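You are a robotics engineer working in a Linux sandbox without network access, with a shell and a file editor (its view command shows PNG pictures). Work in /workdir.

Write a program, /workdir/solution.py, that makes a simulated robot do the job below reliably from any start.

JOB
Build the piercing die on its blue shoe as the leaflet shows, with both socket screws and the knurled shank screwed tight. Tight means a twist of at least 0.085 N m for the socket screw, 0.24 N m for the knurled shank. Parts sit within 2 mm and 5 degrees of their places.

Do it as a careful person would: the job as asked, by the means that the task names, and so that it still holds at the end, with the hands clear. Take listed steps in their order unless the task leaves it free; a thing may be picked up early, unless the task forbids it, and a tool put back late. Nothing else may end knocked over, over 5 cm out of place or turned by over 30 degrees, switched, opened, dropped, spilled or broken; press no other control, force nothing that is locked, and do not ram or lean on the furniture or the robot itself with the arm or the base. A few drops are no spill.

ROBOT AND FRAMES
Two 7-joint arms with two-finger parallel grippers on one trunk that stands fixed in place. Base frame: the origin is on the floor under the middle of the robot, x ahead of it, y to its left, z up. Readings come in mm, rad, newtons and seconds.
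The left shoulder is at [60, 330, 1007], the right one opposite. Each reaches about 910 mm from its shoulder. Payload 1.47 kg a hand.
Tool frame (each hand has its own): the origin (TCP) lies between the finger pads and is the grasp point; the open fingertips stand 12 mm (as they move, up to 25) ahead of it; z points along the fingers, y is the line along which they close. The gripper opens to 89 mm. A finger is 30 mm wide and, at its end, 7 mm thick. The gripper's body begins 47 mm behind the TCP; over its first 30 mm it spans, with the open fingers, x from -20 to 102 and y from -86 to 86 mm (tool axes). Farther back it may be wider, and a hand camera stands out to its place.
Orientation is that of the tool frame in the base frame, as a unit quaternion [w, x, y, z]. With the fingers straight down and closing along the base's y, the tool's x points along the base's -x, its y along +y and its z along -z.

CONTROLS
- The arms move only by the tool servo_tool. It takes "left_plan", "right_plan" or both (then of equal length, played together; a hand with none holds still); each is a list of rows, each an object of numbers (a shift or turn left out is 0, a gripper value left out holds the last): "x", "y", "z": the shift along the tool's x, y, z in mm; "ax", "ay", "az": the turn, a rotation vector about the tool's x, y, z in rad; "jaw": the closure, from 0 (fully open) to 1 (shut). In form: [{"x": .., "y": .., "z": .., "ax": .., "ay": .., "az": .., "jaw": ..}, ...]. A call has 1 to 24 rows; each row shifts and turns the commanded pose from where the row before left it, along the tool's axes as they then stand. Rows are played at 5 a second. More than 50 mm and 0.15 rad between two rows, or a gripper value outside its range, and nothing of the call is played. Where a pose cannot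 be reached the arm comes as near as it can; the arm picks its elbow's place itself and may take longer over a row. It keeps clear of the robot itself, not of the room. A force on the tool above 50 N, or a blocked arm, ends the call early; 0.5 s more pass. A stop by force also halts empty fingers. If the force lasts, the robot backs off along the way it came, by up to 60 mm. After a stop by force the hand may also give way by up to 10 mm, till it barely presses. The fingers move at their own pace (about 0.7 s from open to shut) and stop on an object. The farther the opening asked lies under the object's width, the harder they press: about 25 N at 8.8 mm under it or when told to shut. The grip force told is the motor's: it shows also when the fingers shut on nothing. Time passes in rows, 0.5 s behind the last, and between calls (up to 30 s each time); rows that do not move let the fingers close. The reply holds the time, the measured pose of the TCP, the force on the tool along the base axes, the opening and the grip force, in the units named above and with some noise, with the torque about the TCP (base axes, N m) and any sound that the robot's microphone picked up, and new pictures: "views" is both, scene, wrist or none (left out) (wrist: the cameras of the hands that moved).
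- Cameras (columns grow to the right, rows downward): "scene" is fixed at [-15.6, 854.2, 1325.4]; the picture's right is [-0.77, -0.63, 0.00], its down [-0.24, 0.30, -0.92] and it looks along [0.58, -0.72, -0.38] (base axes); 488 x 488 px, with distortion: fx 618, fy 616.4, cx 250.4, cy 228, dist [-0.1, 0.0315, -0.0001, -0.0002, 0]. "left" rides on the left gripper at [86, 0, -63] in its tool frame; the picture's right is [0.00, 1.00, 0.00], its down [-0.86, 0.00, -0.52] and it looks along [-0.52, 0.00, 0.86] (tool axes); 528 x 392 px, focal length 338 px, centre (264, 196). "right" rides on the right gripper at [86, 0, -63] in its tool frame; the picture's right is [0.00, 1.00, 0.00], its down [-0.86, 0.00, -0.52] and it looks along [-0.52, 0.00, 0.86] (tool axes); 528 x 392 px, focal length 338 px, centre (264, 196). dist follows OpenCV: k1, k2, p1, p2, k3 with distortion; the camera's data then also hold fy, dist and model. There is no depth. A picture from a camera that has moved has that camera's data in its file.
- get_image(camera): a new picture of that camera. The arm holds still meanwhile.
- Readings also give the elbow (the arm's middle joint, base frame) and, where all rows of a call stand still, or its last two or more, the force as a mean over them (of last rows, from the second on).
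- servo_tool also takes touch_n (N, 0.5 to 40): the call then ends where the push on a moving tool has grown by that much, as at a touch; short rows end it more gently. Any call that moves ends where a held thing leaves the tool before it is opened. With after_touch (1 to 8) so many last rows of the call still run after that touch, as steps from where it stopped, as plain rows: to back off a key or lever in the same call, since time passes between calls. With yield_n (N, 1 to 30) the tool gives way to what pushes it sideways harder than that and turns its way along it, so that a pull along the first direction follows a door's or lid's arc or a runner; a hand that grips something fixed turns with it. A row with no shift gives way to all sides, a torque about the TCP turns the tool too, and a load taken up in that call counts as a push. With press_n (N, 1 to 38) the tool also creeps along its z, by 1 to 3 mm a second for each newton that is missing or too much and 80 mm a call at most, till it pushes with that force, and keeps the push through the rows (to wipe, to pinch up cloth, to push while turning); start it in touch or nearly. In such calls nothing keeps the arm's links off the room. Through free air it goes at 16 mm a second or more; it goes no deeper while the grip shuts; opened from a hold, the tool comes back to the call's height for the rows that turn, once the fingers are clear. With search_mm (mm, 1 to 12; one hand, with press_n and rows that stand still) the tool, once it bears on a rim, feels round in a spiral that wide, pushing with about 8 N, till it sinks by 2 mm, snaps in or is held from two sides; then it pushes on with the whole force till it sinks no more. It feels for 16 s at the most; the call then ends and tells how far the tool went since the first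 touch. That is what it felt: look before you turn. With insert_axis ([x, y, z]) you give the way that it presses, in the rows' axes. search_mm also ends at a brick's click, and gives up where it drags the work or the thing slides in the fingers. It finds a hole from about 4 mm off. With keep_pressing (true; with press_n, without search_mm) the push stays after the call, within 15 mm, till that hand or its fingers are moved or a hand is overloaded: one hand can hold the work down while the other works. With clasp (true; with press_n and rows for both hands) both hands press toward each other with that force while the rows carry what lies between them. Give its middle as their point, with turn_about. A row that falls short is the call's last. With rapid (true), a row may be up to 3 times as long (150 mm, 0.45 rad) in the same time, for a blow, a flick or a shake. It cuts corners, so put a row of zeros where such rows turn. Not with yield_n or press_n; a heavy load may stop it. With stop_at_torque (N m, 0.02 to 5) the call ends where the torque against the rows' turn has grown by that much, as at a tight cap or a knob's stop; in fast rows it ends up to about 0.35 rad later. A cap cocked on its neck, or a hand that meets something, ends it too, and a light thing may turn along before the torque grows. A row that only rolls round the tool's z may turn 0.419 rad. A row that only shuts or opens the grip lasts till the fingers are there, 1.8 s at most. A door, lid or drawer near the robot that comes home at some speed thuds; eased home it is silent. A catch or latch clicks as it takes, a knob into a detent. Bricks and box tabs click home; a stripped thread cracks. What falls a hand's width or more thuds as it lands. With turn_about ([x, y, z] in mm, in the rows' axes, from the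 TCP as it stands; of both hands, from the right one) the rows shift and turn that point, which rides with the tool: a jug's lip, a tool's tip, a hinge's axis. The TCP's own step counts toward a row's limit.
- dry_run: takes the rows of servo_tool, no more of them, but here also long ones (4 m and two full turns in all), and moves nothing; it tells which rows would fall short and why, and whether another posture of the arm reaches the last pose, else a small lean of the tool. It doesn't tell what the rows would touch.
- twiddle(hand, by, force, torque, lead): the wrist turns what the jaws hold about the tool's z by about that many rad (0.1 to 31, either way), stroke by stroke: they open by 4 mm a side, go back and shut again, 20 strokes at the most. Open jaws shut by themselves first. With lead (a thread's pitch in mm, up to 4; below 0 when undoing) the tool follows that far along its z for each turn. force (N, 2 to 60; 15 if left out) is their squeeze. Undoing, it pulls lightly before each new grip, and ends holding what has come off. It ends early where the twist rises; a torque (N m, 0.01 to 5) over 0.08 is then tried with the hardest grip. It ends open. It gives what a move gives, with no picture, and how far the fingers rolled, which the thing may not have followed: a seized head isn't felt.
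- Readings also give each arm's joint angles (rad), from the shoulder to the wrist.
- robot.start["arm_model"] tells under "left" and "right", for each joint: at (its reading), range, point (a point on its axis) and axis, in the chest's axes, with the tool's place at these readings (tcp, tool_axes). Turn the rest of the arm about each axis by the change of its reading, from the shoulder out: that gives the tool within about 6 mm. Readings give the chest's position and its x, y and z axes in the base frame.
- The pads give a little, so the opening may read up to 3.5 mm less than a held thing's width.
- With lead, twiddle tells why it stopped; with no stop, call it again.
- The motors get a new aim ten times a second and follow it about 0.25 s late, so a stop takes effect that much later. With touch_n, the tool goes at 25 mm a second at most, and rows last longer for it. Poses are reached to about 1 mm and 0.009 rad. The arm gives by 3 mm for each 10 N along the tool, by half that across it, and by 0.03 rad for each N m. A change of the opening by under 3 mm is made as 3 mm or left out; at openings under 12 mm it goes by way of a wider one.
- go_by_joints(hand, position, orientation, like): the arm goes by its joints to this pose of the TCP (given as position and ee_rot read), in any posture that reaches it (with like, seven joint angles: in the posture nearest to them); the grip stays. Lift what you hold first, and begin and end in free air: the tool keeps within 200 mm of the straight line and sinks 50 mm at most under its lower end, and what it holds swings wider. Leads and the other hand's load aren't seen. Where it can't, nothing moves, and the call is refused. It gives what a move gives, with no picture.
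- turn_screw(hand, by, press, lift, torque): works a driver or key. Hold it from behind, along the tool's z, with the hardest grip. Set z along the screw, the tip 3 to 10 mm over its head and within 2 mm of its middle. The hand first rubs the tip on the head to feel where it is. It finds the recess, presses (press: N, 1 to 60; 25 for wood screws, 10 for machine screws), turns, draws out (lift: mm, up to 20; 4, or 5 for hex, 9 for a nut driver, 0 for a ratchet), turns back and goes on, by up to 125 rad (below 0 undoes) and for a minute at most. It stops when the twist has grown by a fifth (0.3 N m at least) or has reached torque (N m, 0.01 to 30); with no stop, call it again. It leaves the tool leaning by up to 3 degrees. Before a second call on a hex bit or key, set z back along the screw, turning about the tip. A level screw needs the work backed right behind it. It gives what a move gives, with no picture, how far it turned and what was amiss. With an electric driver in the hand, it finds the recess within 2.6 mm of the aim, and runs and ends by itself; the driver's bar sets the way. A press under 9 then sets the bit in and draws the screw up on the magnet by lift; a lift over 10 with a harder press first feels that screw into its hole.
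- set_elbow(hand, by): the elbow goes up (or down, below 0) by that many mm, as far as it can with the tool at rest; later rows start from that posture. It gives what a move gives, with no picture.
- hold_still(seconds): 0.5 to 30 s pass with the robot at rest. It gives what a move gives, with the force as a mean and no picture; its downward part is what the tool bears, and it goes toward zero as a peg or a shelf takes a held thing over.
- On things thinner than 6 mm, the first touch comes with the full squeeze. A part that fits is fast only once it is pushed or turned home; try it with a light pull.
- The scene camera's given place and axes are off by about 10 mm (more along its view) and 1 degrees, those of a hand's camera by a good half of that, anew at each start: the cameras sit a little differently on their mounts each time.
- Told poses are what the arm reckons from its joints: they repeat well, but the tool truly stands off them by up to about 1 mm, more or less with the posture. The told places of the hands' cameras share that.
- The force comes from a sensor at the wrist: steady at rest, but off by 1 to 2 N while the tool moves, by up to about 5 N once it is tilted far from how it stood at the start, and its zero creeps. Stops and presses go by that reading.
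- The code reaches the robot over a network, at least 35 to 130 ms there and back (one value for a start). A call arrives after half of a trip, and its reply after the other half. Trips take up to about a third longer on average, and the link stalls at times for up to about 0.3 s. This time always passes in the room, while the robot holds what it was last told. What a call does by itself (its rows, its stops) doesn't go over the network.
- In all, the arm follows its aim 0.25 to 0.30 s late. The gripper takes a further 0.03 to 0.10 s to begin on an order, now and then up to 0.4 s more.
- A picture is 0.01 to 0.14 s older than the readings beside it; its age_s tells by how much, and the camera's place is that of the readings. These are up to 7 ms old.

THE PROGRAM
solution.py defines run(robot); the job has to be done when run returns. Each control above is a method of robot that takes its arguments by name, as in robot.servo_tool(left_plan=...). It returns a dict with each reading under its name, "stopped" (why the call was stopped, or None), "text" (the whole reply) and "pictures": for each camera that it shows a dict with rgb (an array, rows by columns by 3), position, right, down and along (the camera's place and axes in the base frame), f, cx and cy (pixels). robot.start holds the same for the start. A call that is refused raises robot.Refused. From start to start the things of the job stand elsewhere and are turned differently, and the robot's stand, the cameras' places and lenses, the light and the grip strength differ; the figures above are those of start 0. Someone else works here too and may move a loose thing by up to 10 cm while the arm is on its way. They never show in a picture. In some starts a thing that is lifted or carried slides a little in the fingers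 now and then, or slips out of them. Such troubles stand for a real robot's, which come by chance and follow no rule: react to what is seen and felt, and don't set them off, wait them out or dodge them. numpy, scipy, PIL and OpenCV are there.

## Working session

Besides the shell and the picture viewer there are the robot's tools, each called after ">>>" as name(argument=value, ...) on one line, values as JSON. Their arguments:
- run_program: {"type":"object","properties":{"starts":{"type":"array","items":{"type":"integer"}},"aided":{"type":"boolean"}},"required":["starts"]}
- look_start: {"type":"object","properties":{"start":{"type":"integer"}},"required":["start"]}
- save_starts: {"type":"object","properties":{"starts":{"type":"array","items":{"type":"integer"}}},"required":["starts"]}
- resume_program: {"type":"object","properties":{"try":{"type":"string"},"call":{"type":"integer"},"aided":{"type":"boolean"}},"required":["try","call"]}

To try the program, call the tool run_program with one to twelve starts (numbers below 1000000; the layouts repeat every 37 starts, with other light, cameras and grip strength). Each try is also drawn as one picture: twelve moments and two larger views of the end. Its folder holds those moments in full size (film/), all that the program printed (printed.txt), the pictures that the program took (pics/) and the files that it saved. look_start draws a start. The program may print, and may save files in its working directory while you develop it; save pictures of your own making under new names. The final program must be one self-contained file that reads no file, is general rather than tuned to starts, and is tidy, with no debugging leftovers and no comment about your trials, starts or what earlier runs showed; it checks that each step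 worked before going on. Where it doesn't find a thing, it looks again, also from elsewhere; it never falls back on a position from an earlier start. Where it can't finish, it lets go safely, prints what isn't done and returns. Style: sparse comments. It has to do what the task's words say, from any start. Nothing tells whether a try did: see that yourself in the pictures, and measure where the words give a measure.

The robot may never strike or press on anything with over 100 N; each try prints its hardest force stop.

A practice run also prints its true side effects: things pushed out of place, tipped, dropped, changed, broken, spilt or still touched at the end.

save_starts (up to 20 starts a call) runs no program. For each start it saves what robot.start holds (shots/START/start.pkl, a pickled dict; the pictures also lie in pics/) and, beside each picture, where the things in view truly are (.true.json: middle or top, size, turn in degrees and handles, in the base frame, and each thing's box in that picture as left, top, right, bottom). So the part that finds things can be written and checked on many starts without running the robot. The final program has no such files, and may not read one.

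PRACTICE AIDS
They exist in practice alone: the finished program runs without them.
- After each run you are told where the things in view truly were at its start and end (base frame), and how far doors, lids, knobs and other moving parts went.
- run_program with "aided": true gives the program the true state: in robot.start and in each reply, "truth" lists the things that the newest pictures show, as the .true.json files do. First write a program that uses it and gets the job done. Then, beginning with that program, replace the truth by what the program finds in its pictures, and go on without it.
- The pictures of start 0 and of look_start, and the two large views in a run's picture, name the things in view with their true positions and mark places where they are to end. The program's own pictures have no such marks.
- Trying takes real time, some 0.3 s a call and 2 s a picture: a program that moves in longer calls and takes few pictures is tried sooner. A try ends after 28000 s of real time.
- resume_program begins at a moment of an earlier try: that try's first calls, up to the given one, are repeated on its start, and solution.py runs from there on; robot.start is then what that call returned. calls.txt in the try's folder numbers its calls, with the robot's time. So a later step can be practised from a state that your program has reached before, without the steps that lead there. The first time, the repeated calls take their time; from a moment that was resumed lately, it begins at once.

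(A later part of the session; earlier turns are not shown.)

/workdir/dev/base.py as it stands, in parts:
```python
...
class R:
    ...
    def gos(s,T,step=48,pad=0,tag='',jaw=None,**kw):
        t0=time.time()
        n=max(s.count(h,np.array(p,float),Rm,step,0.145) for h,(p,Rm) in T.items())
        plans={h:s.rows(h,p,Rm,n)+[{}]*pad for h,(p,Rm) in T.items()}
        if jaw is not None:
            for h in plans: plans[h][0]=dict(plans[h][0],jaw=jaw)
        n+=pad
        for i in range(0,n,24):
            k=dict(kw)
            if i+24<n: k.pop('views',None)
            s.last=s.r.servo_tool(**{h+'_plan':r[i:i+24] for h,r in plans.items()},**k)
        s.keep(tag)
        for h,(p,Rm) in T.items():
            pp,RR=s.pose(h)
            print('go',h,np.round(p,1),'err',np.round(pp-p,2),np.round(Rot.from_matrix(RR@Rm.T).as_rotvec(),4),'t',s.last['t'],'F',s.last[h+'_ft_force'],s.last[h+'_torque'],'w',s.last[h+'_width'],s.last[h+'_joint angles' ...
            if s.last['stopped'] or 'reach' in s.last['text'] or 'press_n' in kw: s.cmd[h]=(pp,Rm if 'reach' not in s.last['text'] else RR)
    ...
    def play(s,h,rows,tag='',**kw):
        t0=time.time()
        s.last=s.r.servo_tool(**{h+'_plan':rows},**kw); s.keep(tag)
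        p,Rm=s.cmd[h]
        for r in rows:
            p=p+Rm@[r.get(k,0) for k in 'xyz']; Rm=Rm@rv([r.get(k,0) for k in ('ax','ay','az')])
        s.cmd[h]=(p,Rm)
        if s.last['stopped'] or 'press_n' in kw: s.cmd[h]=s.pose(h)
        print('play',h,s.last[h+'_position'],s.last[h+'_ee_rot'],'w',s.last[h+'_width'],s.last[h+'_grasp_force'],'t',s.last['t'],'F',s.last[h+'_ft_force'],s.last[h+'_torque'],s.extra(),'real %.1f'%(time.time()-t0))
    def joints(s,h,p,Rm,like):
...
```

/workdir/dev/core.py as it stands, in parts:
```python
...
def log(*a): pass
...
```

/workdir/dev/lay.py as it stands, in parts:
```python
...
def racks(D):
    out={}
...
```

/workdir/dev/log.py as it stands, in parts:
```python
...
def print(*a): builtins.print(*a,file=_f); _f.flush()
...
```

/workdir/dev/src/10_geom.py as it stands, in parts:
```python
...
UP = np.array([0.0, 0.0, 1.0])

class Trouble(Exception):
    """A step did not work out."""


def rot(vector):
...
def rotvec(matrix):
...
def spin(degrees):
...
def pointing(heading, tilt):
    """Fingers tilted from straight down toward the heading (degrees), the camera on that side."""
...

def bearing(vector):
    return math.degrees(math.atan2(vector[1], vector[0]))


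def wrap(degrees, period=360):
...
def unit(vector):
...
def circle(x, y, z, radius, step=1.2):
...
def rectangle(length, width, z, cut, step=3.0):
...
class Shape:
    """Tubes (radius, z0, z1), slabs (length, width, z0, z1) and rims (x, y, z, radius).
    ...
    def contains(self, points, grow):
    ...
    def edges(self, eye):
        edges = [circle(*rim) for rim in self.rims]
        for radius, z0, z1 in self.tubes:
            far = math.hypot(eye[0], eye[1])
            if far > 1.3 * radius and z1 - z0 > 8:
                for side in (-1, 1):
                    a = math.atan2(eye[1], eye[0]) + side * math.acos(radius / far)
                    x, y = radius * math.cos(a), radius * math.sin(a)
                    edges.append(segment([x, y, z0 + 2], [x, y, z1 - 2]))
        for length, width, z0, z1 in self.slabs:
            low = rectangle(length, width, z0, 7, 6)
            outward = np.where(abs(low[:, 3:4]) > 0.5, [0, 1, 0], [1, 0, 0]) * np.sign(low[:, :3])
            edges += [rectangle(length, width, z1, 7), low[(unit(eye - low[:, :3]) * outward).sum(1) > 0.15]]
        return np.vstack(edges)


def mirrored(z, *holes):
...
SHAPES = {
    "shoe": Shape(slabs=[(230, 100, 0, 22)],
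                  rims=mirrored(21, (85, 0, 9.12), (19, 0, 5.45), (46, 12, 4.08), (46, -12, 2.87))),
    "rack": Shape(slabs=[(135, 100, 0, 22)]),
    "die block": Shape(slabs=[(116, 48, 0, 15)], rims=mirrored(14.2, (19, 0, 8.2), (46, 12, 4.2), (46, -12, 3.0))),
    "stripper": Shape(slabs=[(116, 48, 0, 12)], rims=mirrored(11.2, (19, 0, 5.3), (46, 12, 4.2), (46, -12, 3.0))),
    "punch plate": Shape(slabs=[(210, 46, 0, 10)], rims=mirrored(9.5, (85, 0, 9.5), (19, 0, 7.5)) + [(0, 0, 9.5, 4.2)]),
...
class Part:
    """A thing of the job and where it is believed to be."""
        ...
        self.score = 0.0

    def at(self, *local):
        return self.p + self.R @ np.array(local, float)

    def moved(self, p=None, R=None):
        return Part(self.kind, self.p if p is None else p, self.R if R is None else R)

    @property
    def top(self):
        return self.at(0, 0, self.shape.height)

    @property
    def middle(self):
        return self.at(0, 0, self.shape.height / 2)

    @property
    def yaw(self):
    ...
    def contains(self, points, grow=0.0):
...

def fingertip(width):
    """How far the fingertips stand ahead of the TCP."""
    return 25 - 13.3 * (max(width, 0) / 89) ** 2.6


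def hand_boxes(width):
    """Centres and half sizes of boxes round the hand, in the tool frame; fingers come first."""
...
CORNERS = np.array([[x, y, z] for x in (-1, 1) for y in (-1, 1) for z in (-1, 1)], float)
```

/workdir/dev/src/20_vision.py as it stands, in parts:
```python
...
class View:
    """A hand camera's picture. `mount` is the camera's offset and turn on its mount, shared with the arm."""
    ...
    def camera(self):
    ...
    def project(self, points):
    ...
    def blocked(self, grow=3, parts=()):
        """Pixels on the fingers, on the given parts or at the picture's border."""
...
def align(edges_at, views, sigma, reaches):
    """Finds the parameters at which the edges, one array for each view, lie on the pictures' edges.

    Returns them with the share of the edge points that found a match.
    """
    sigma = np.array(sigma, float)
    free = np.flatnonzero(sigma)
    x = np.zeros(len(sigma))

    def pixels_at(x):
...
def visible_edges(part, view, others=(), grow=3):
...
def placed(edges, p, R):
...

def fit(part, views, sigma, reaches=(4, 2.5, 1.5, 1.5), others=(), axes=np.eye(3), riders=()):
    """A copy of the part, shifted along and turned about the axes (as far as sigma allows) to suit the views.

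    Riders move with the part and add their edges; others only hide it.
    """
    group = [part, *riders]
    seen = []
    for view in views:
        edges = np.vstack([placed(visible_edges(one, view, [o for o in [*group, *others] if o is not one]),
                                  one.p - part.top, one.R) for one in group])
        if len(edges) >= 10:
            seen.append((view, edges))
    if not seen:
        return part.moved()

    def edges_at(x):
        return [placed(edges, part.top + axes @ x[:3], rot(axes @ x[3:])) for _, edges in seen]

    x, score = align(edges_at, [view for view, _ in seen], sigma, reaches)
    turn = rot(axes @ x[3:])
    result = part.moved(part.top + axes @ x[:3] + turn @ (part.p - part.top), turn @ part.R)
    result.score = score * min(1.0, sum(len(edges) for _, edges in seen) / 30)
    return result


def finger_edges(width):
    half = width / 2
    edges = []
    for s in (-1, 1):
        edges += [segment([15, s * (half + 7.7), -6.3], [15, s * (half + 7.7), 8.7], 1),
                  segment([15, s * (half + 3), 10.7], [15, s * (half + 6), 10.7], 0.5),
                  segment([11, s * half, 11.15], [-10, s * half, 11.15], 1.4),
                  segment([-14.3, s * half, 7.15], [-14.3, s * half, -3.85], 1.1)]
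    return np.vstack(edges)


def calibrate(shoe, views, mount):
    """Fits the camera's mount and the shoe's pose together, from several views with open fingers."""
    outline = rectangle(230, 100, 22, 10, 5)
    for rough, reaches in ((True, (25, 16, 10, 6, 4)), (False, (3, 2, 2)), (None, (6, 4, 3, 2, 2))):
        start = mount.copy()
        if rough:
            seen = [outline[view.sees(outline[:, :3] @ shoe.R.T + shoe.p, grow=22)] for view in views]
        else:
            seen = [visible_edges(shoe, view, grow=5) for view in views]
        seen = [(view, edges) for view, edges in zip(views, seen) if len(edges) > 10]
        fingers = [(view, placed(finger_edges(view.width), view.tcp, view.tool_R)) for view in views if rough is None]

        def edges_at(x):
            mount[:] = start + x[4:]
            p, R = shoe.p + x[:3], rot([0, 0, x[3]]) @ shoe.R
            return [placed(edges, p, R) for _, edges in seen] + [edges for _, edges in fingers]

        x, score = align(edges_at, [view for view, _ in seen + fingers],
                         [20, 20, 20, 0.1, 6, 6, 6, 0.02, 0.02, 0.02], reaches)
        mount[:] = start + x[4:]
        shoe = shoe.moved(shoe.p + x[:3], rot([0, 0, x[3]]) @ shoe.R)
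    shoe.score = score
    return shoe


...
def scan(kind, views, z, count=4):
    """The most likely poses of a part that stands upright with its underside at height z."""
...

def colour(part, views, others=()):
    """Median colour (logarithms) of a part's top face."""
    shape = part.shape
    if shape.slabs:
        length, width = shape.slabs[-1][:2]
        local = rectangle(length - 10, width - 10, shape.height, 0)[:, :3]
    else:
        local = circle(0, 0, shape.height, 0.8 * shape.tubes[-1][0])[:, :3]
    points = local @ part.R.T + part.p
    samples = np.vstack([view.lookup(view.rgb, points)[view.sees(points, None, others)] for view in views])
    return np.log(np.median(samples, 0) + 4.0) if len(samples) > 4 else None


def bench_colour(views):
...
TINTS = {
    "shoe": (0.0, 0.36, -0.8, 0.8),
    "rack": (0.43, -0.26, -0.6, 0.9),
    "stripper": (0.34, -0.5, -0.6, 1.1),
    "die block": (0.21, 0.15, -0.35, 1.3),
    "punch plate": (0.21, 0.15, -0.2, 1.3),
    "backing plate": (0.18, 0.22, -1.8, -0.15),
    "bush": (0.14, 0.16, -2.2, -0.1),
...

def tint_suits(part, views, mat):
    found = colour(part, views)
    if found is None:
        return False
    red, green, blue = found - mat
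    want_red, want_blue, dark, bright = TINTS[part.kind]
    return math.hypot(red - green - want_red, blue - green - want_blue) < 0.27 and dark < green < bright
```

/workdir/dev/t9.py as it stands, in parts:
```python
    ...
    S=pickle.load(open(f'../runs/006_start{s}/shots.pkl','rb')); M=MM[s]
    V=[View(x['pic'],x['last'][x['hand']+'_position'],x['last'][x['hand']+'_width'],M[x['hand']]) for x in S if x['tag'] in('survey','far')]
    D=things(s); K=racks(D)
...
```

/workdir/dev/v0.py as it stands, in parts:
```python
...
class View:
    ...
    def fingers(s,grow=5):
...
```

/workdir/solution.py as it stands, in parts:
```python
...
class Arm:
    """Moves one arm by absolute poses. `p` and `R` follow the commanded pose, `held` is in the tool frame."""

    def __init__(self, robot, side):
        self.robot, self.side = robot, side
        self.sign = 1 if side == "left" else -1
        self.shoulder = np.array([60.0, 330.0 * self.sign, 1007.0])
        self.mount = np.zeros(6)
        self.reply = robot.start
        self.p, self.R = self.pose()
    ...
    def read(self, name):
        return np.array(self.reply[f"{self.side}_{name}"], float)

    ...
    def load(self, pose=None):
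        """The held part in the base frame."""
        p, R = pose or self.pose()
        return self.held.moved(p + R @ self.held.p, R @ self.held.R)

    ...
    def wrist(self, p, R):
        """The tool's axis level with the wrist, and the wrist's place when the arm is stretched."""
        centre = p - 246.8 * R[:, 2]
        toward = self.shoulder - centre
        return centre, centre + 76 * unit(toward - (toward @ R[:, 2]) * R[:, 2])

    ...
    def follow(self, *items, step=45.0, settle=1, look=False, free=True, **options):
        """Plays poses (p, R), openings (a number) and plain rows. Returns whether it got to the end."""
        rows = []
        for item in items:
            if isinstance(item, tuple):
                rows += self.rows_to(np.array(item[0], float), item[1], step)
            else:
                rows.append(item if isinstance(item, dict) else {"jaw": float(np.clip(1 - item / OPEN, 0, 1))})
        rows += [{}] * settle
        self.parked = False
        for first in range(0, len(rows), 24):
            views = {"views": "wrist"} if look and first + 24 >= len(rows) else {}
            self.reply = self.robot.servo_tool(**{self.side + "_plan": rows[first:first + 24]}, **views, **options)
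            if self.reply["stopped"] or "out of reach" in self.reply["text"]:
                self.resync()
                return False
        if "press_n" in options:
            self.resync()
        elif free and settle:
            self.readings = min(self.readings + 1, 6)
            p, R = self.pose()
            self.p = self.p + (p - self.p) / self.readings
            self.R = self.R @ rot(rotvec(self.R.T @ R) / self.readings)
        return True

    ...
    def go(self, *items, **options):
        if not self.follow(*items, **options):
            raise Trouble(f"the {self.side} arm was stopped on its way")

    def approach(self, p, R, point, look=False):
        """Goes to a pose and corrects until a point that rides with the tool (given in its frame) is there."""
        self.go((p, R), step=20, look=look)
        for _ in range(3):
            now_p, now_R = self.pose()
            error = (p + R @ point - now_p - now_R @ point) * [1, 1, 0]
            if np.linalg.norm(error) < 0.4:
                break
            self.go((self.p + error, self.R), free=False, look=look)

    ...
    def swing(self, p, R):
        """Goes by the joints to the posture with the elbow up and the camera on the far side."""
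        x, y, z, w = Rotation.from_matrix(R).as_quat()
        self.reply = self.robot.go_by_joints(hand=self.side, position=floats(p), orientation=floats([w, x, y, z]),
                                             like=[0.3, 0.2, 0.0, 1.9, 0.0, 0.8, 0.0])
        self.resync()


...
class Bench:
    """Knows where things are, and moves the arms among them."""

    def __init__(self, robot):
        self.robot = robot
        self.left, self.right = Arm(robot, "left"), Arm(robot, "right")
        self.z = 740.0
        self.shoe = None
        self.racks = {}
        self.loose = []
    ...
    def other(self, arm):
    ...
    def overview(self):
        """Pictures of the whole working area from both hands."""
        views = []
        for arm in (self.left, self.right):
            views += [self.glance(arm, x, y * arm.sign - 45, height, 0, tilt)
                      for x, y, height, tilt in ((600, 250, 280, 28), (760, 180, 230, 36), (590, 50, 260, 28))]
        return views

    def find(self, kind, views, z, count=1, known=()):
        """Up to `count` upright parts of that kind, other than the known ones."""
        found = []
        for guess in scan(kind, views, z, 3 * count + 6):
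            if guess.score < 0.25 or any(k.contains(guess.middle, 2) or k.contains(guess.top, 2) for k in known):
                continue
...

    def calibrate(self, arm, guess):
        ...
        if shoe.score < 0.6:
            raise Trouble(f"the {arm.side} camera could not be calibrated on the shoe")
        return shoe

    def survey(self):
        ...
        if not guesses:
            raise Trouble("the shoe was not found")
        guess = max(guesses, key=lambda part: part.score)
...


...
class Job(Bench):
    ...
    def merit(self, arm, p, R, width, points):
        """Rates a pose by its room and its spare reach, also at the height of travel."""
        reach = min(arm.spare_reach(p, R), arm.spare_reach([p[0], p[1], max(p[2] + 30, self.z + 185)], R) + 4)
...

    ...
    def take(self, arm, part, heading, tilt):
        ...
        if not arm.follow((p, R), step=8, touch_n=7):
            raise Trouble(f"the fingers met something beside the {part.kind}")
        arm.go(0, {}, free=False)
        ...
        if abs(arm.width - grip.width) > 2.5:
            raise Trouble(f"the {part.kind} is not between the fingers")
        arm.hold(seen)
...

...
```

```bash
cd /workdir/dev && cp -r src src_v1 && python3 - <<'E'
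import re
p='src/10_geom.py'; s=open(p).read()
s=s.replace('''class Trouble(Exception):
    """A step did not work out."""
''','''class Trouble(Exception):
    """A step did not work out."""
''')
s=s.replace('''def bearing(vector):''','''def aligned(axis, toward):
    """A frame with its z along the axis and its x as near to `toward` as can be."""
    y = unit(np.cross(axis, toward))
    return np.stack([np.cross(y, axis), y, axis], 1)


def bearing(vector):''')
s=s.replace('''            edges += [rectangle(length, width, z1, 7), low[(unit(eye - low[:, :3]) * outward).sum(1) > 0.15]]''',
'''            facing = (unit(eye - low[:, :3]) * outward).sum(1) > 0.15
            edges += [rectangle(length, width, z1 - 0.5, 7), low[facing]]''')
s=s.replace('''rims=mirrored(21, (85, 0, 9.12)''','''rims=mirrored(20.5, (85, 0, 9.12)''') if 0 else s
s=s.replace('''    "rack": Shape(slabs=[(135, 100, 0, 22)]),
''','''    "rack": Shape(slabs=[(135, 100, 0, 22)]),
    "rest": Shape(slabs=[(126, 46, 0, 13)]),
''')
s=s.replace('''    @property
    def top(self):''','''    def flipped(self):
        return self.moved(self.top, self.R * [1, -1, -1])

    @property
    def axis(self):
        return self.R[:, 2]

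    @property
    def top(self):''')
s=s.replace('''def fingertip(width):''','''class Relief:
    """The height of the tallest part over each spot of the bench, with the parts widened by a margin."""

    def __init__(self, parts, floor, margin=0):
        self.floor = floor
        self.grid = np.full((340, 780), floor, np.float32)
        for cloud in sorted((part.cloud() for part in parts), key=lambda cloud: cloud[:, 2].max()):
            hull = cv2.convexHull(np.stack(self.cells(cloud)[::-1], 1).astype(np.int32))
            cv2.fillConvexPoly(self.grid, hull, float(cloud[:, 2].max()))
        if margin:
            self.grid = cv2.dilate(self.grid, cv2.getStructuringElement(cv2.MORPH_ELLIPSE, (margin | 1,) * 2))
        self.gaps = 2 * cv2.distanceTransform((self.grid < floor + 1).astype(np.uint8), cv2.DIST_L2, 5) - 1

    @staticmethod
    def cells(points):
        return (np.clip(np.round((points[..., 0] - 380) / 2).astype(int), 0, 339),
                np.clip(np.round((points[..., 1] + 780) / 2).astype(int), 0, 779))

    def height(self, points):
        return self.grid[self.cells(points)]

    def room(self, points):
        """The level distance to the nearest part."""
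        return self.gaps[self.cells(points)]


def fingertip(width):''')
open(p,'w').write(s)

p='src/20_vision.py'; s=open(p).read()
s=s.replace('''    outline = rectangle(230, 100, 22, 10, 5)''','''    outline = rectangle(230, 100, 21.5, 10, 5)''')
s=s.replace('''def colour(part, views, others=()):''','''def strange_edges(view, known):
    """Edge directions in a picture (doubled angles, as complex numbers) that the known parts don't explain."""
    gy, gx = np.gradient(cv2.GaussianBlur(view.image, (0, 0), 0.7), axis=(0, 1))
    field = np.stack([(gx * gx - gy * gy).sum(2), 2 * (gx * gy).sum(2)], -1)
    field /= np.linalg.norm(field, axis=2, keepdims=True) + 12
    mask = view.blocked(4, [part for part in known if part.shape.tubes]).astype(np.uint8)
    for part in known:
        if part.shape.slabs:
            edges = placed(visible_edges(part, view, [o for o in known if o is not part]), part.p, part.R)
            ends = [view.project(edges[:, :3] + reach * edges[:, 3:]) for reach in (-2.5, 2.5)]
            cv2.polylines(mask, np.round(np.stack(ends, 1)).astype(np.int32), False, 1, 5)
    return field * (1 - mask)[..., None]


def outline_match(shape, view, field, bottoms, axes):
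    """How well the outlines of a round part, for many poses at once, lie on a picture's edges."""
    ends = np.stack([bottoms, bottoms + shape.height * axes])
    a, b = view.project(ends) @ np.array([1, 1j])
    rays = ends - view.camera()[0]
    scale_a, scale_b = (view.focal / np.maximum(rays @ view.camera()[1][:, 2], 20))[..., None]
    squash = abs((unit(rays[0] + rays[1]) * axes).sum(1))[:, None] + 1e-3
    a, b = a[:, None], b[:, None]
    along = (b - a + 1e-6) / abs(b - a + 1e-6)

    def match(pixels, tangents):
        found = field[np.clip(np.round(pixels.imag).astype(int), 0, field.shape[0] - 1),
                      np.clip(np.round(pixels.real).astype(int), 0, field.shape[1] - 1)]
        return -(found * np.conj(tangents * tangents)).real.mean(1)

    t = np.linspace(0.07, 0.93, 7)
    radii = np.array([next(r for r, _, z1 in shape.tubes if z1 >= k * shape.height) for k in t])
    out = 1j * along * radii * (scale_a + (scale_b - scale_a) * t)
    sides = [match(a + (b - a) * t + s * out, along) for s in (-1, 1)]
    angle = np.array([-0.9, 0.0, 0.9])
    rim = along * (squash * np.cos(angle) + 1j * np.sin(angle))
    tangent = along * (1j * np.cos(angle) - squash * np.sin(angle))
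    caps = sum(match(end + s * rim * tube[0] * scale, tangent / abs(tangent))
               for end, s, tube, scale in ((a, -1, shape.tubes[0], scale_a), (b, 1, shape.tubes[-1], scale_b))) / 2
    share = np.clip(abs(b - a)[:, 0] / (abs(b - a)[:, 0] + 3 * shape.radius * scale_a[:, 0]), 0, 0.72)
    return share * (0.3 * (sides[0] + sides[1]) + 0.4 * np.minimum(*sides)) + (1 - share) * caps


def hunt(kind, views, known, relief, low, high, count=6):
    """The most likely poses of a round part that stands, lies or leans anywhere between two corners."""
    shape, random = SHAPES[kind], np.random.default_rng(0)
    n = int(np.clip(np.prod(np.subtract(high, low)), 40000, 300000) * 1.5)
    rise = random.choice([0.0, 0.0, 0.0, 0.5, 0.5, 1.0], n)
    rise = np.where(rise == 0.5, random.uniform(0, 1, n), rise) * np.pi / 2
    turn = random.uniform(0, 2 * np.pi, n)
    axes = np.stack([np.cos(turn) * np.cos(rise), np.sin(turn) * np.cos(rise), np.sin(rise)], 1)
    feet = np.hstack([random.uniform(low, high, (n, 2)), np.zeros((n, 1))])
    middles = feet + axes * shape.height / 2
    feet[:, 2] = relief.height(np.where(rise[:, None] == 0, middles, feet)) + shape.tubes[-1][0] * np.cos(rise)
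    middles = feet + axes * shape.height / 2
    axes *= np.where(rise < 1.2, random.choice([-1, 1], n), 1)[:, None]
    edges = [strange_edges(view, known) for view in views]
    for blur, keep, copies, spread in ((3.0, 2500, 12, 2.5), (2.2, 1200, 14, 1.6), (1.5, 600, 16, 1.0),
                                       (1.0, 400, 16, 0.6), (1.0, 400, 1, 0.0)):
        bottoms = middles - axes * shape.height / 2
        scores = np.sort([outline_match(shape, view, cv2.GaussianBlur(field, (0, 0), blur) @ np.array([1, 1j]),
                                        bottoms, axes) for view, field in zip(views, edges)], 0)[-3:].mean(0)
        scores[middles[:, 2] < relief.height(middles) - 12 * abs(axes[:, 2]) ** 4 + 1] = -1
        order = np.argsort(-scores)[:20 * keep]
        # Only the best few in each cell go on, so that no single spot crowds out the rest.
        cell = np.round(middles[order, :2] / 12) @ [1000, 1]
        by_cell = np.argsort(cell, kind="stable")
        rank = np.arange(len(order)) - np.searchsorted(cell[by_cell], cell[by_cell])
        order = order[np.sort(by_cell[rank < 25])][:keep]
        middles, axes, scores = (np.repeat(array[order], copies, 0) for array in (middles, axes, scores))
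        noise = spread * (np.arange(len(axes)) % copies > 0)[:, None]
        middles = middles + noise * (random.normal(size=axes.shape) + axes * random.normal(size=(len(axes), 1)) * 1.5)
        axes = unit(axes + noise * random.normal(size=axes.shape) * 2 / shape.height)
    found = []
    for middle, axis, score in zip(middles, axes, scores):
        if len(found) < count and all(np.linalg.norm(middle - f.middle) > 8 or axis @ f.axis < 0 for f in found):
            found.append(Part(kind, middle - axis * shape.height / 2, aligned(axis, [0.1, 0, -1])))
            found[-1].score = score
    return found


def colour(part, views, others=()):''')
open(p,'w').write(s)
E
cat > src/30_arm.py <<'E'


# ---------------------------------------------------------------- arms

OPEN = 88.8


def floats(values):
    return [float(v) for v in values]


def heading_of(R):
    return bearing(np.cross(R[:, 1], -UP) * -1)


def hand_hang(R, width):
    """How far the hand hangs below the TCP; the fingertips' corners are rounded."""
    centres, halves = hand_boxes(width)
    lows = centres @ R[2] - halves @ abs(R[2])
    lows[:2] += 2.5 * (abs(R[2, 0]) + abs(R[2, 2]) - math.hypot(R[2, 0], R[2, 2]))
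    return -lows.min()


class Arm:
    """Moves one arm by absolute poses. `p` and `R` follow the commanded pose, `held` is in the tool frame."""

    def __init__(self, robot, side):
        self.robot, self.side = robot, side
        self.sign = 1 if side == "left" else -1
        self.shoulder = np.array([60.0, 330.0 * self.sign, 1007.0])
        self.mount = np.zeros(6)
        self.reply = robot.start
        self.p, self.R = self.pose()
        self.readings = 1
        self.held = None
        self.held_width = 0.0
        self.dropped = None
        self.parked = False

    def read(self, name):
        return np.array(self.reply[f"{self.side}_{name}"], float)

    def pose(self):
        w, x, y, z = self.read("ee_rot")
        return self.read("position"), Rotation.from_quat([x, y, z, w]).as_matrix()

    @property
    def width(self):
        return float(self.read("width"))

    def load(self, pose=None):
        """The held part in the base frame."""
        p, R = pose or self.pose()
        return self.held.moved(p + R @ self.held.p, R @ self.held.R)

    def hold(self, part):
        p, R = self.pose()
        self.held = part.moved(R.T @ (part.p - p), R.T @ part.R)
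        self.held_width = self.width

    def lose(self):
        self.dropped, self.held = self.load(), None
        raise Trouble(f"the {self.dropped.kind} slipped out of the fingers")

    def radial(self, p):
        return bearing(np.subtract(p, self.shoulder))

    def roll(self, p, R):
        """How far the camera is turned away from the far side, in degrees."""
        return wrap(heading_of(R) - self.radial(p))

    def wrist(self, p, R):
        """The tool's axis level with the wrist, and the wrist's place when the arm is stretched."""
        centre = p - 246.8 * R[:, 2]
        toward = self.shoulder - centre
        return centre, centre + 76 * unit(toward - (toward @ R[:, 2]) * R[:, 2])

    def spare_reach(self, p, R):
        return 648.8 - np.linalg.norm(self.shoulder - self.wrist(p, R)[1])

    def clearance(self, p, R, width, points):
        """Distance from the hand and the forearm to the nearest of the points that rise above the fingertips."""
        centres, halves = hand_boxes(width)
        points = points[points[:, 2] > p[2] - hand_hang(R, width) - 0.3]
        local = (points - p) @ R
        local = local[(abs(local[:, 0] - 25) < 115) & (abs(local[:, 1]) < 115) & (local[:, 2] < 50)]
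        gap = 25.0
        if len(local):
            gap = np.sqrt((np.maximum(abs(local[:, None] - centres) - halves, 0) ** 2).sum(2).min())
        centre, wrist = self.wrist(p, R)
        tall = points[points[:, 2] > wrist[2] - 80]
        for a, b in ((centre, wrist), (wrist, self.shoulder)) if len(tall) else ():
            t = np.clip((tall - a) @ (b - a) / ((b - a) @ (b - a)), 0, 1)
            gap = min(gap, np.linalg.norm(tall - a - t[:, None] * (b - a), axis=1).min() - 52)
        return min(gap, 25.0)

    def hull(self, p, R, width):
        """Points on the hand, its wrist and its load."""
        centres, halves = hand_boxes(width)
        local = (centres[:, None] + np.vstack([CORNERS, CORNERS * [1, 0, 1]]) * halves[:, None]).reshape(-1, 3)
        points = [local @ R.T + p, circle(*(self.wrist(p, R)[1] - 50 * UP), 40, 30)[:, :3]]
        return np.vstack(points + ([self.load((p, R)).cloud()] if self.held else []))

    def sweep(self, p, R):
        """Poses from the present one to the goal, turning the way that does not wind up the wrist."""
        first, last = (self.radial(q) for q in (self.p, p))
        start, end = first + self.roll(self.p, self.R), last + self.roll(p, R)
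        lean = spin(-start) @ self.R
        turn = rotvec(lean.T @ spin(-end) @ R)
        n = math.ceil(max(np.linalg.norm(p - self.p) / (32 if self.held else 45),
                          (math.radians(abs(end - start)) + np.linalg.norm(turn)) / 0.135, 1))
        return [(self.p + (p - self.p) * t, spin(start + (end - start) * t) @ lean @ rot(turn * t))
                for t in np.linspace(0, 1, n + 1)]

    def rows_to(self, p, R, step, turn_step):
        turn = rotvec(self.R.T @ R)
        n = max(1, math.ceil(max(np.linalg.norm(p - self.p) / step, np.linalg.norm(turn) / turn_step)))
        rows = [dict(zip(("x", "y", "z", "ax", "ay", "az"),
                         floats([*((self.R @ rot(turn * i / n)).T @ (p - self.p) / n), *(turn / n)])))
                for i in range(n)]
        self.p, self.R = np.array(p, float), R
        return rows

    def follow(self, *items, step=46.0, settle=1, look=False, free=True, **options):
        """Plays poses (p, R), openings (a number) and plain rows. Returns whether it got to the end."""
        rows = []
        for item in items:
            if isinstance(item, tuple):
                rows += self.rows_to(np.array(item[0], float), item[1], step, 0.4 if "rapid" in options else 0.14)
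            else:
                rows.append(item if isinstance(item, dict) else {"jaw": float(np.clip(1 - item / OPEN, 0, 1))})
        rows += [{}] * settle
        self.parked = False
        for first in range(0, len(rows), 24):
            views = {"views": "wrist"} if look and first + 24 >= len(rows) else {}
            self.reply = self.robot.servo_tool(**{self.side + "_plan": rows[first:first + 24]}, **views, **options)
            short = self.reply["stopped"] or "out of reach" in self.reply["text"]
            if short or "press_n" in options:
                self.resync()
            if self.held and ("left the tool" in str(self.reply["stopped"]) or self.width < 0.6 * self.held_width):
                self.lose()
            if short:
                return False
        if free and settle:
            self.readings = min(self.readings + 1, 6)
            p, R = self.pose()
            self.p = self.p + (p - self.p) / self.readings
            self.R = self.R @ rot(rotvec(self.R.T @ R) / self.readings)
        return True

    def resync(self):
        self.p, self.R = self.pose()
        self.readings = 0

    def go(self, *items, **options):
        if not self.follow(*items, **options):
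            raise Trouble(f"the {self.side} arm was stopped on its way")

    def rise(self, by, *items, **options):
        self.go((self.p + UP * by, self.R), *items, **options)

    def approach(self, p, R, point):
        """Goes to a pose and corrects until a point that rides with the tool (given in its frame) is there."""
        self.go((p, R), step=20)
        for _ in range(3):
            now_p, now_R = self.pose()
            error = (p + R @ point - now_p - now_R @ point) * [1, 1, 0]
            if np.linalg.norm(error) < 0.45:
                break
            self.go((self.p + 0.8 * error, self.R), free=False)

    def let_go(self, opening):
        self.held = None
        self.go(opening, {}, free=False)

    def view(self):
        picture = (self.reply.get("pictures") or {}).get(self.side)
        if picture is None:
            picture = self.robot.get_image(camera=self.side)["pictures"][self.side]
        return View(picture, self.read("position"), self.width, self.mount)

    def swing(self, p, R):
        """Goes by the joints to the posture with the elbow up and the camera on the far side."""
        x, y, z, w = Rotation.from_matrix(R).as_quat()
        self.reply = self.robot.go_by_joints(hand=self.side, position=floats(p), orientation=floats([w, x, y, z]),
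                                             like=[0.3, 0.2, 0.0, 1.9, 0.0, 0.8, 0.0])
        self.resync()
E
python3 - <<'E'
import sys; sys.path.insert(0,'/workdir/dev')
from core import *
for h,t in ((0,20),(70,45),(-120,-30)): print(heading_of(pointing(h,t)), bearing(np.cross(pointing(h,t)[:,1],-UP)), hand_hang(pointing(h,t),10))
E
```

```text
-180.0 0.0 27.978438424965205
-110.0 70.0 27.428886123449523
60.00000000000002 -119.99999999999999 28.346400260758948
```

```bash
cd /workdir/dev && sed -i 's/return bearing(np.cross(R\[:, 1\], -UP) \* -1)/return bearing(np.cross(UP, R[:, 1]))/' src/30_arm.py && python3 - <<'E'
p='src/20_vision.py'; s=open(p).read()
a=s.index('def fit(part'); b=s.index('def finger_edges')
s=s[:a]+'''def fit(part, views, sigma, reaches=(4, 2.5, 1.5, 1.5), others=(), axes=np.eye(3), riders=(), pivot=None):
    """A copy of the part, shifted along and turned about the axes (as far as sigma allows) to suit the views.

    Riders move with the part and add their edges; others only hide it.
    """
    group = [part, *riders]
    pivot = part.middle if pivot is None else pivot
    seen = []
    for view in views:
        edges = np.vstack([placed(visible_edges(one, view, [o for o in [*group, *others] if o is not one]),
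                                  one.p - pivot, one.R) for one in group])
        if len(edges) >= 10:
            seen.append((view, edges))
    if not seen:
        return part.moved()

    def edges_at(x):
        return [placed(edges, pivot + axes @ x[:3], rot(axes @ x[3:])) for _, edges in seen]

    x, score = align(edges_at, [view for view, _ in seen], sigma, reaches)
    turn = rot(axes @ x[3:])
    result = part.moved(pivot + axes @ x[:3] + turn @ (part.p - pivot), turn @ part.R)
    result.score = score * min(1.0, sum(len(edges) for _, edges in seen) / 30)
    return result


'''+s[b:]
s=s.replace('''def tint_suits(part, views, mat):
    found''','''def tint_suits(part, views, mat):
    if part.kind not in TINTS:
        return True
    found''')
s=s.replace('''    else:
        local = circle(0, 0, shape.height, 0.8 * shape.tubes[-1][0])[:, :3]
    points''','''    else:
        local = np.vstack([circle(0, 0, shape.height * k, 0.8 * shape.tubes[-1][0])[:, :3]
                           for k in ((1,) if part.lean < 30 else (0.25, 0.5, 0.75))])
    points''')
s=s.replace('''"""Median colour (logarithms) of a part's top face."""''','''"""Median colour (logarithms) of a part's upper side."""''')
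open(p,'w').write(s)
E
cat > src/40_bench.py <<'E'


# ---------------------------------------------------------------- the bench

# What stands in the two racks: kind, place on the rack, height of the underside over the bench.
RACKS = {
    "left": [("pillar", -40, 30, 6), ("pillar", 40, 30, 6), ("dowel", -45, -30, 6), ("dowel", 0, -30, 6),
             ("shank", 45, -30, 7.5)],
    "right": [("punch", -45, -30, 6), ("punch", 0, -30, 6), ("screw", 45, -30, 6), ("screw", 45, 30, 6),
              ("tube", -30, 30, 22), ("key", -30, 30, 6)],
}
REST_HEIGHT = 13.0
ON_BENCH = [("die block", 0, 1), ("stripper", 0, 1), ("punch plate", REST_HEIGHT, 1),
            ("backing plate", REST_HEIGHT, 1), ("spring", 0, 2), ("bush", 0, 2)]
REVERSIBLE = ("dowel", "pillar", "spring", "bush")
FLAT = [3, 3, 0, 0, 0, 0.05]
UPRIGHT = [3, 3, 0, 0, 0, 0]


class Bench:
    """Knows where things are, and moves the arms among them."""

    def __init__(self, robot):
        self.robot = robot
        self.left, self.right = self.arms = Arm(robot, "left"), Arm(robot, "right")
        self.z = 740.0
        self.shoe = None
        self.racks, self.rests = {}, {}
        self.loose, self.built = [], []
        self.mat = None
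        self.headroom = 12.0

    def things(self, *except_for):
        everything = [self.shoe, *self.built, *self.racks.values(), *self.rests.values(), *self.loose]
        return [part for part in everything if part and not any(part is e for e in except_for)]

    def cloud(self, *except_for):
        return np.vstack([part.cloud() for part in self.things(*except_for)])

    def nearer_arm(self, p):
        return max(self.arms, key=lambda arm: -np.linalg.norm(p - arm.shoulder))

    def way(self, arm, p, R, width=None):
        """Poses that lead up, across and down to the goal, just high enough to clear everything."""
        relief = Relief(self.things(), self.z + (52 if self.racks else 120), 19)
        poses = arm.sweep(np.array(p, float), R)
        height = -np.inf
        for pose in poses:
            for opening in {arm.width, arm.width if width is None else width}:
                hull = arm.hull(*pose, opening)
                height = max(height, pose[0][2] + (relief.height(hull) - hull[:, 2]).max() + self.headroom)
        across = [(np.array([q[0], q[1], max(q[2], height)]), turn) for q, turn in poses]
        return ([across[0], {}] * bool(arm.p[2] < height - 1) + [width] * (width is not None) + across[1:]
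                + [{}, poses[-1]] * bool(p[2] < height))

    def travel(self, arm, p, R, width=None, look=False):
        self.park(self.right if arm is self.left else self.left)
        arm.go(*self.way(arm, p, R, width), step=33 if arm.held else 46, look=look)

    def park(self, arm):
        if not arm.parked:
            arm.go(*self.way(arm, [480, 390 * arm.sign, 1000], pointing(0, 20)))
            arm.parked = True

    def glance(self, arm, x, y, height=280, heading=0, tilt=28):
        p, R = np.array([x, y, self.z + height]), pointing(heading, tilt)
        while arm.spare_reach(p, R) < 6:
            p[:2] += 5 * unit(arm.shoulder - p)[:2]
        self.travel(arm, p, R, None if arm.held else OPEN, look=True)
        return arm.view()

    def overview(self, wide=False):
        """Pictures of the whole working area from both hands."""
        places = [(600, 250, 280, 28), (760, 180, 230, 36), (590, 50, 260, 28)]
        if wide:
            places = [(580, 400, 240, 28), (740, 400, 220, 36), (760, 200, 210, 36), (730, 30, 210, 36),
                      (560, 40, 220, 25), (560, 220, 220, 25)]
        return [self.glance(arm, x, y * arm.sign - 45, height, 0, tilt)
                for arm in self.arms for x, y, height, tilt in places]

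    def look_round(self, point):
        """Three pictures of a place from different sides."""
        arm = self.nearer_arm(point)
        heading = arm.radial(point)
        return [self.glance(arm, *(point + spin(heading) @ [ahead, aside, 0])[:2], height, heading, tilt)
                for ahead, aside, height, tilt in ((-50, 70, 160, 33), (-125, 0, 150, 45), (-50, -70, 160, 33))]

    def find(self, kind, views, z, count=1, known=()):
        """Up to `count` upright parts of that kind, other than the known ones."""
        found = []
        for guess in scan(kind, views, z, 3 * count + 6):
            if guess.score < 0.25 or any(k.contains(guess.middle, 2) or k.contains(guess.top, 2) for k in known):
                continue
            part = fit(guess, views, FLAT if guess.shape.slabs else UPRIGHT, others=known)
            if part.score > 0.45 and tint_suits(part, views, self.mat):
                found.append((guess.score + part.score, part))
        chosen = []
        for _, part in sorted(found, key=lambda pair: -pair[0]):
            if len(chosen) < count and not any(c.contains(part.middle, 5) for c in chosen):
                chosen.append(part)
        return chosen

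    def calibrate(self, arm, guess):
        views = []
        x, y = guess.p[:2]
        for dx, dy, height, heading, tilt in ((-30, 30, 175, -25, 30), (-30, 40, 165, -65, 30),
                                              (-50, 10, 160, 10, 18), (-25, 15, 165, -10, 40)):
            views.append(self.glance(arm, x + dx, y + dy * arm.sign, height, heading * arm.sign, tilt))
        start = max((scan("shoe", views[:1], self.z + dz, 1)[0] for dz in (-12, 0, 12)),
                    key=lambda part: part.score - (np.linalg.norm(part.p[:2] - guess.p[:2]) > 30))
        shoe = calibrate(start, views, arm.mount)
        log("calibrate", arm.side, shoe.p, round(shoe.score, 2), arm.mount)
        if shoe.score < 0.6:
            raise Trouble(f"the {arm.side} camera could not be calibrated on the shoe")
        return shoe

    def take_stock(self, views):
        """Adds what the views show and is not yet known. Returns whether everything is known."""
        for rack in self.find("rack", views, self.z, 2 - len(self.racks), self.things()):
            side = "left" if rack.p[1] > self.shoe.p[1] else "right"
            self.racks[side] = rack
            self.loose += [Part(kind, rack.at(u, v, z), rack.R) for kind, u, v, z in RACKS[side]]
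        complete = len(self.racks) == 2
        for kind, z, count in ON_BENCH:
            count -= sum(part.kind == kind for part in self.loose)
            found = self.find(kind, views, self.z + z, count, self.things()) if count else []
            self.loose += found
            complete &= len(found) == count
            if z and found:
                self.rests[kind] = Part("rest", found[0].p - UP * z, found[0].R)
        return complete

    def survey(self):
        for arm in self.arms:
            arm.swing([520, 300 * arm.sign, 1020], pointing(0, 20))
            arm.parked = True
        views = self.overview()
        self.mat = bench_colour(views)
        guesses = [part for view in (views[2], views[5]) for dz in (-15, 0, 15)
                   for part in scan("shoe", [view], self.z + dz, 2) if tint_suits(part, [view], self.mat)]
        if not guesses:
            raise Trouble("the shoe was not found")
        guess = max(guesses, key=lambda part: part.score)
        a, b = self.calibrate(self.right, guess), self.calibrate(self.left, guess)
        self.shoe = Part("shoe", (a.p + b.p) / 2, spin(a.yaw + wrap(b.yaw - a.yaw, 180) / 2))
        self.z = self.shoe.p[2]
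        if not self.take_stock(views):
            self.take_stock(self.overview(wide=True))

    def spot(self, kind, views, near, reach):
        """The part of that kind, in any pose, that best suits the views within reach of a point."""
        known = self.things()
        if SHAPES[kind].slabs:
            guesses = [guess for z in (0, 9, 22, 37) for guess in scan(kind, views, self.z + z, 3)]
        else:
            low, high = np.maximum(near[:2] - reach, [470, -660]), np.minimum(near[:2] + reach, [915, 600])
            guesses = hunt(kind, views, known, Relief(known, self.z), low, high)
        found = []
        for guess in guesses:
            if np.linalg.norm((guess.middle - near)[:2]) > 1.5 * reach:
                continue
            part, turn = guess, 0.1 * bool(guess.shape.slabs)
            for reaches in ((6, 4, 3), (2.5, 1.5, 1.5))[not turn:]:
                part = fit(part, views, [3, 3, 3, 0.1, 0.1, turn], reaches, known, part.R)
            inside = any(other.kind != "rest" and other.contains(part.middle, -2) for other in known)
            if not inside and part.score > 0.35 and tint_suits(part, views, self.mat):
                found.append((guess.score + part.score, part))
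            log("  guess", kind, part.middle, part.axis, round(guess.score, 2), round(part.score, 2), inside, tint_suits(part, views, self.mat))
        for view in views: log("spot", kind, view, *[part for _, part in sorted(found, key=lambda pair: -pair[0])[:1]], *known)
        if not found:
            return None
        part = max(found, key=lambda pair: pair[0])[1]
        if kind in REVERSIBLE and part.axis[2] < 0:
            part = part.flipped()
        if part.lean < (2 if part.shape.slabs else 7) and abs(part.p[2] - self.z) < 2.5:
            part = part.moved([*part.middle[:2], self.z], spin(part.yaw))
            part = fit(part, views, FLAT if part.shape.slabs else UPRIGHT, others=known)
        return part

    def search(self, kind, near):
        """Finds a part that is not where it was: first near that place, then all over the bench."""
        part = self.spot(kind, self.look_round(near), near, 130)
        if part is None:
            part = self.spot(kind, self.overview(wide=True), self.shoe.p, 700)
        if part and np.linalg.norm((part.middle - near)[:2]) > 60:
            part = self.spot(kind, self.look_round(part.middle), part.middle, 50)
        if part is None:
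            raise Trouble(f"the {kind} was not found")
        log("found", kind, part.middle, part.axis, round(part.yaw, 1), truth(kind))
        self.loose.insert(0, part)
        return part

    def forget(self, part):
        self.loose = [other for other in self.loose if other is not part]
E
cat > src/50_job.py <<'E'


# ---------------------------------------------------------------- taking and putting

class Grip:
    """How a kind of part is held: its width between the fingers; when it stands, how deep they go below its top
    and the tilts to choose from; when it lies, how far from its top they meet it."""

    def __init__(self, width, depth, tilts, lying=None):
        self.width, self.depth, self.tilts, self.lying = width, depth, tilts, lying


GRIPS = {
    "dowel": Grip(8, 21, (25, 32, 40), 6),
    "die block": Grip(48, 12.5, (10, 18, 25, 32)),
    "bush": Grip(16, 8, (8, 14, 20, 28), 2),
    "stripper": Grip(48, 10, (10, 18, 25, 32)),
    "screw": Grip(10, 10, (12, 20, 28, 35), 4),
    "pillar": Grip(18, 40, (25, 32, 40), 42),
    "spring": Grip(26.5, 26, (25, 32, 18), 18),
    "punch plate": Grip(46, 8.7, (26, 32)),
    "punch": Grip(14, 9, (12, 20, 28, 35), 3),
    "backing plate": Grip(46, 6.8, (20, 26, 14)),
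    "shank": Grip(25, 26, (25, 32), 12),
}


def grasp_from_top(shape, width, tilt, depth, cross=None):
    """The tool's pose in a part's frame: the axis leaves the fingertips `cross` off their middle,
    and they end `depth` below the top."""
    R, tip = pointing(0, tilt), fingertip(width)
    p = -R @ [-min(9.0, tilt / 2) if cross is None else cross, 0, tip]
    p[2] = shape.height - depth - (R @ [-12.5, 0, tip - 2.5])[2] + 2.5
    return p, R


def grasp_from_side(shape, width, tilt, beyond, below_top):
    """The tool's pose in a part's frame: the fingertips reach `beyond` the axis and meet it `below_top`."""
    R, tip = pointing(0, tilt), fingertip(width)
    p = np.array([beyond - 2.5 - (R @ [12.5, 0, tip - 2.5])[0], 0, 0])
    heights = np.arange(-60, 40, 0.25)
    axis = (heights[:, None] * UP - p) @ R
    p[2] = shape.height - below_top - heights[(abs(axis[:, 0]) < 15) & (axis[:, 2] < tip) & (axis[:, 2] > -15)].mean()
    return p, R


def grasps(part):
    """Yields a cost, the tool's pose in the part's frame, and the part turned in each way that looks the same."""
    grip = GRIPS[part.kind]
    if part.shape.slabs or part.lean < 30:
        turned = [part.moved(R=part.R @ spin(k)) for k in range(0, 360, 180 if part.shape.slabs else 15)]
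        for k, tilt in enumerate(grip.tilts):
            yield 0.4 * k, grasp_from_top(part.shape, grip.width, tilt, grip.depth), turned
        return
    ends = [part, part.flipped()] if part.kind in REVERSIBLE else [part]
    ends = [end.moved(R=aligned(end.axis, -UP)) for end in ends]
    for tilt in (36, 30, 55, 62, 45, 75, 90):
        for cost, beyond in ((0, grip.width / 2 + 4), (1, grip.width / 2 - 0.9)):
            p, R = grasp_from_side(part.shape, grip.width, tilt, min(beyond, 12), grip.lying)
            for roll in (0, 180):
                yield cost, (p, R @ spin(roll)), ends


class Place:
    """Where a part is to go. It may be turned by any of `turns`, first meets something `entry` above its place,
    and may be let go up to `drop` above it, so that the fingers keep off the surface at height `floor`."""

    def __init__(self, part, turns, floor, entry, drop):
        self.part, self.turns, self.floor, self.entry, self.drop = part, turns, floor, entry, drop


class Hands(Bench):
    def merit(self, arm, p, R, width, points):
        """Rates a pose by its room and its spare reach, also at the height of travel."""
        reach = min(arm.spare_reach(p, R), arm.spare_reach([p[0], p[1], max(p[2] + 30, self.z + 175)], R) + 4)
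        if reach < 3 or abs(arm.roll(p, R)) > 150 or p[2] - hand_hang(R, width) < self.z + 0.3:
            return min(reach, 0) - 20
        return min(reach / 2, arm.clearance(p, R, width, points) - 0.5, 10) - abs(arm.roll(p, R)) / 120 + 1

    def seat(self, part):
        built = [self.shoe, *self.built]
        floor = float(Relief([other for other in built if other.shape.slabs], self.z).height(part.p))
        entry = float(Relief(built, self.z).height(np.vstack([part.cloud(), part.p])).max() - part.p[2])
        return Place(part, range(0, 360, 180 if part.shape.slabs else 15), floor, entry, max(entry - 5, 1))

    def free_places(self, part):
        """Places on the bare bench at which a part can be taken anew."""
        relief = Relief(self.things(part), self.z)
        points = np.array([[x, y, self.z] for x in range(560, 680, 20) for y in range(-480, 400, 20)], float)
        for arm in self.arms:
            cost = (np.linalg.norm(points - part.p, axis=1) + np.linalg.norm(points - arm.shoulder, axis=1)) / 15
            p = points[np.argmax(np.minimum(relief.room(points), 70 + part.shape.radius) - cost)]
            if part.shape.slabs or part.kind in ("bush", "spring"):
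                yield Place(Part(part.kind, p), range(0, 360, 15), self.z, 0, 12)
            for aside in () if part.shape.slabs else (-35, 0, 35):
                axis = spin(arm.radial(p) + aside) @ [-1, 0, 0]
                bottom = p + UP * part.shape.radius - axis * part.shape.height / 2
                yield Place(Part(part.kind, bottom, aligned(axis, -UP)), (0,), self.z, 0, 10)

    def taking(self, arm, part, grasp, turned, points):
        width = GRIPS[part.kind].width + 12
        return max(((self.merit(arm, one.at(*grasp[0]), one.R @ grasp[1], width, points), one) for one in turned),
                   key=lambda option: option[0])

    def putting(self, arm, held, place, points):
        """The merit and the tool's pose for putting a held part in its place, and how early it has to be let go."""
        width, options = GRIPS[held.kind].width + 7, []
        for k in place.turns:
            R = spin(k) @ place.part.R @ held.R.T
            p = place.part.p - R @ held.p
            early = max(0.0, place.floor + 1.1 + hand_hang(R, width - 7) - p[2])
            merit = self.merit(arm, p + UP * early, R, width, points) if early <= place.drop else -30
            if arm.held and np.linalg.norm(rotvec(arm.R.T @ R)) < 0.13:
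                merit += 1.5
            options.append((merit - early / 8, p, R, early))
        return max(options, key=lambda option: option[0])

    def plan(self, part, places):
        """The best way to take a part and put it in one of the places: arm, grasp, turned part and place."""
        points = self.cloud(part)
        best = (0, None)
        for cost, grasp, turned in grasps(part):
            held = Part(part.kind, -grasp[1].T @ grasp[0], grasp[1].T)
            for arm in self.arms:
                take, one = self.taking(arm, part, grasp, turned, points)
                for place in places if take > 0 else ():
                    put = self.putting(arm, held, place, points)[0]
                    merit = min(take, put) + 0.1 * (take + put) + 3 - cost + 0.3 * (not arm.parked)
                    if place.entry == 0 and place.part.lean < 1:
                        merit += 8
                    if put > -1 and merit > best[0]:
                        best = (merit, (arm, grasp, one, place), round(take, 1), round(put, 1))
        log("plan", part.kind, *([best[1][0].side, round(math.degrees(math.acos(-best[1][1][1][2, 2]))), round(heading_of(best[1][2].R @ best[1][1][1])), *best[2:]] if best[1] else ["none"]))
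        return best[1]

    def take(self, arm, part, grasp, turned):
        """Looks at a part from close by and picks it up. Returns whether that worked."""
        grip, others = GRIPS[part.kind], self.things(part)
        standing = part.lean < 30
        clear = grip.depth if standing else grip.width + 4
        self.travel(arm, turned.at(*grasp[0]) + UP * (clear + (40 if part.shape.slabs else 22)), turned.R @ grasp[1],
                    max(grip.width + 22, 34), look=True)
        view, seen = arm.view(), turned
        sigma = FLAT if part.shape.slabs else UPRIGHT if standing else [0.3, 0.3, 0, 0, 0, 0.01]
        for reaches in ((9, 6, 4), (3, 2, 1.5, 1.5))[not standing:]:
            seen = fit(seen, [view], sigma, reaches, others)
        log("seen", part.kind, seen.p - turned.p, round(wrap(seen.yaw - turned.yaw), 2), "score", round(seen.score, 2), view, seen)
        if seen.score < (0.35 if standing else 0.15):
            return False
        p, R = seen.at(*grasp[0]), seen.R @ grasp[1]
        arm.go(grip.width + 12, (p + UP * (clear + 3), R), step=20, settle=0)
        if arm.follow((p, R), step=8, touch_n=7) or arm.p[2] < p[2] + 2:
            arm.go(0, {}, free=False)
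            log("shut", arm.width, arm.read("grasp_force"), arm.read("ft_force"), arm.pose()[0] - p)
            if abs(arm.width - grip.width) < 2.5:
                arm.hold(seen)
                arm.held.p[1], arm.held.R = 0, grasp[1].T
                self.forget(part)
                arm.go((arm.p + (seen.axis if standing else UP) * 24, arm.R), step=8, settle=0)
                return True
            arm.let_go(arm.width + 14)
        return False

    def check_hold(self, arm, view):
        """Corrects the held part's pose for any sliding in the fingers."""
        p, R = arm.pose()
        axes = aligned(UP, np.cross(UP, R[:, 1]))
        load = seen = arm.load()
        for slide, reaches in ((5, (9, 6, 4, 3)), (1, (2, 1.5, 1.5))):
            seen = fit(seen, [view], [0.3, 0, slide, 0, 0.04, 0], reaches, axes=axes, pivot=p + R @ [-5, 0, 17])
        log("inhand", axes.T @ (seen.p - load.p), np.degrees(rotvec(axes.T @ seen.R @ load.R.T @ axes))[1], round(seen.score, 2), view, seen)
        if seen.score > 0.4:
            arm.hold(seen)

    def check_die(self, arm, view):
        """How far the die stands from where it is believed to be, as this hand's camera sees it."""
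        hidden = self.loose + ([arm.load()] if arm.held else [])
        shoe = fit(self.shoe, [view], [1, 1, 1, 0, 0, 0.005], (5, 3, 2, 1.5, 1.5), hidden, riders=self.built)
        log("die", shoe.p - self.shoe.p, round(shoe.yaw - self.shoe.yaw, 2), "score", round(shoe.score, 2))
        return (shoe.p - self.shoe.p) * [1, 1, 0] * (shoe.score > 0.6)

    def set_down(self, arm, place):
        """Puts the held part on the bare bench."""
        _, p, R, early = self.putting(arm, arm.held, place, self.cloud())
        self.travel(arm, p + UP * (early + 14), R)
        arm.follow((p + UP * (early or -1), R), step=5, touch_n=5, free=False)
        arm.dropped = arm.load()
        arm.let_go(arm.width + 12)
        arm.rise(40, step=15)

    def insert(self, arm, place, proud=0.0):
        """Lowers the held part into its seat, where it may stay `proud`, and lets go.

        Returns how far it was left to drop.
        """
        seat, points = place.part, self.cloud()
        _, p, R, _ = self.putting(arm, arm.held, place, points)
        self.travel(arm, p + UP * (place.entry + 22), R, look=True)
        view = arm.view()
        self.check_hold(arm, view)
        shift = self.check_die(arm, view)
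        merit, p, R, early = self.putting(arm, arm.held, place, points)
        if merit < -5:
            raise Trouble(f"the {seat.kind} is held badly")
        arm.approach(p + shift + UP * (place.entry + 3), R, arm.held.p)
        log("above", arm.load().p - seat.p, "entry", round(place.entry, 1), "early", round(early, 1))
        lowest = arm.p - UP * (place.entry + 3 - (early if early > 1 else -3))
        arm.follow((lowest, arm.R), step=6, touch_n=9, free=False)
        log("down", arm.load().p - seat.p, arm.read("ft_force"))
        allowed = seat.p[2] + max(early, proud) + 2.5
        if arm.load().p[2] > allowed:
            arm.follow({}, {}, press_n=14, search_mm=4, insert_axis=floats(-arm.R[2]), settle=0)
            log("search", arm.load().p - seat.p, arm.read("ft_force"))
        if arm.load().p[2] > allowed:
            arm.rise(seat.p[2] + place.entry + 8 - arm.load().p[2], step=10)
            raise Trouble(f"the {seat.kind} does not go in")
        left = arm.load().p[2] - seat.p[2]
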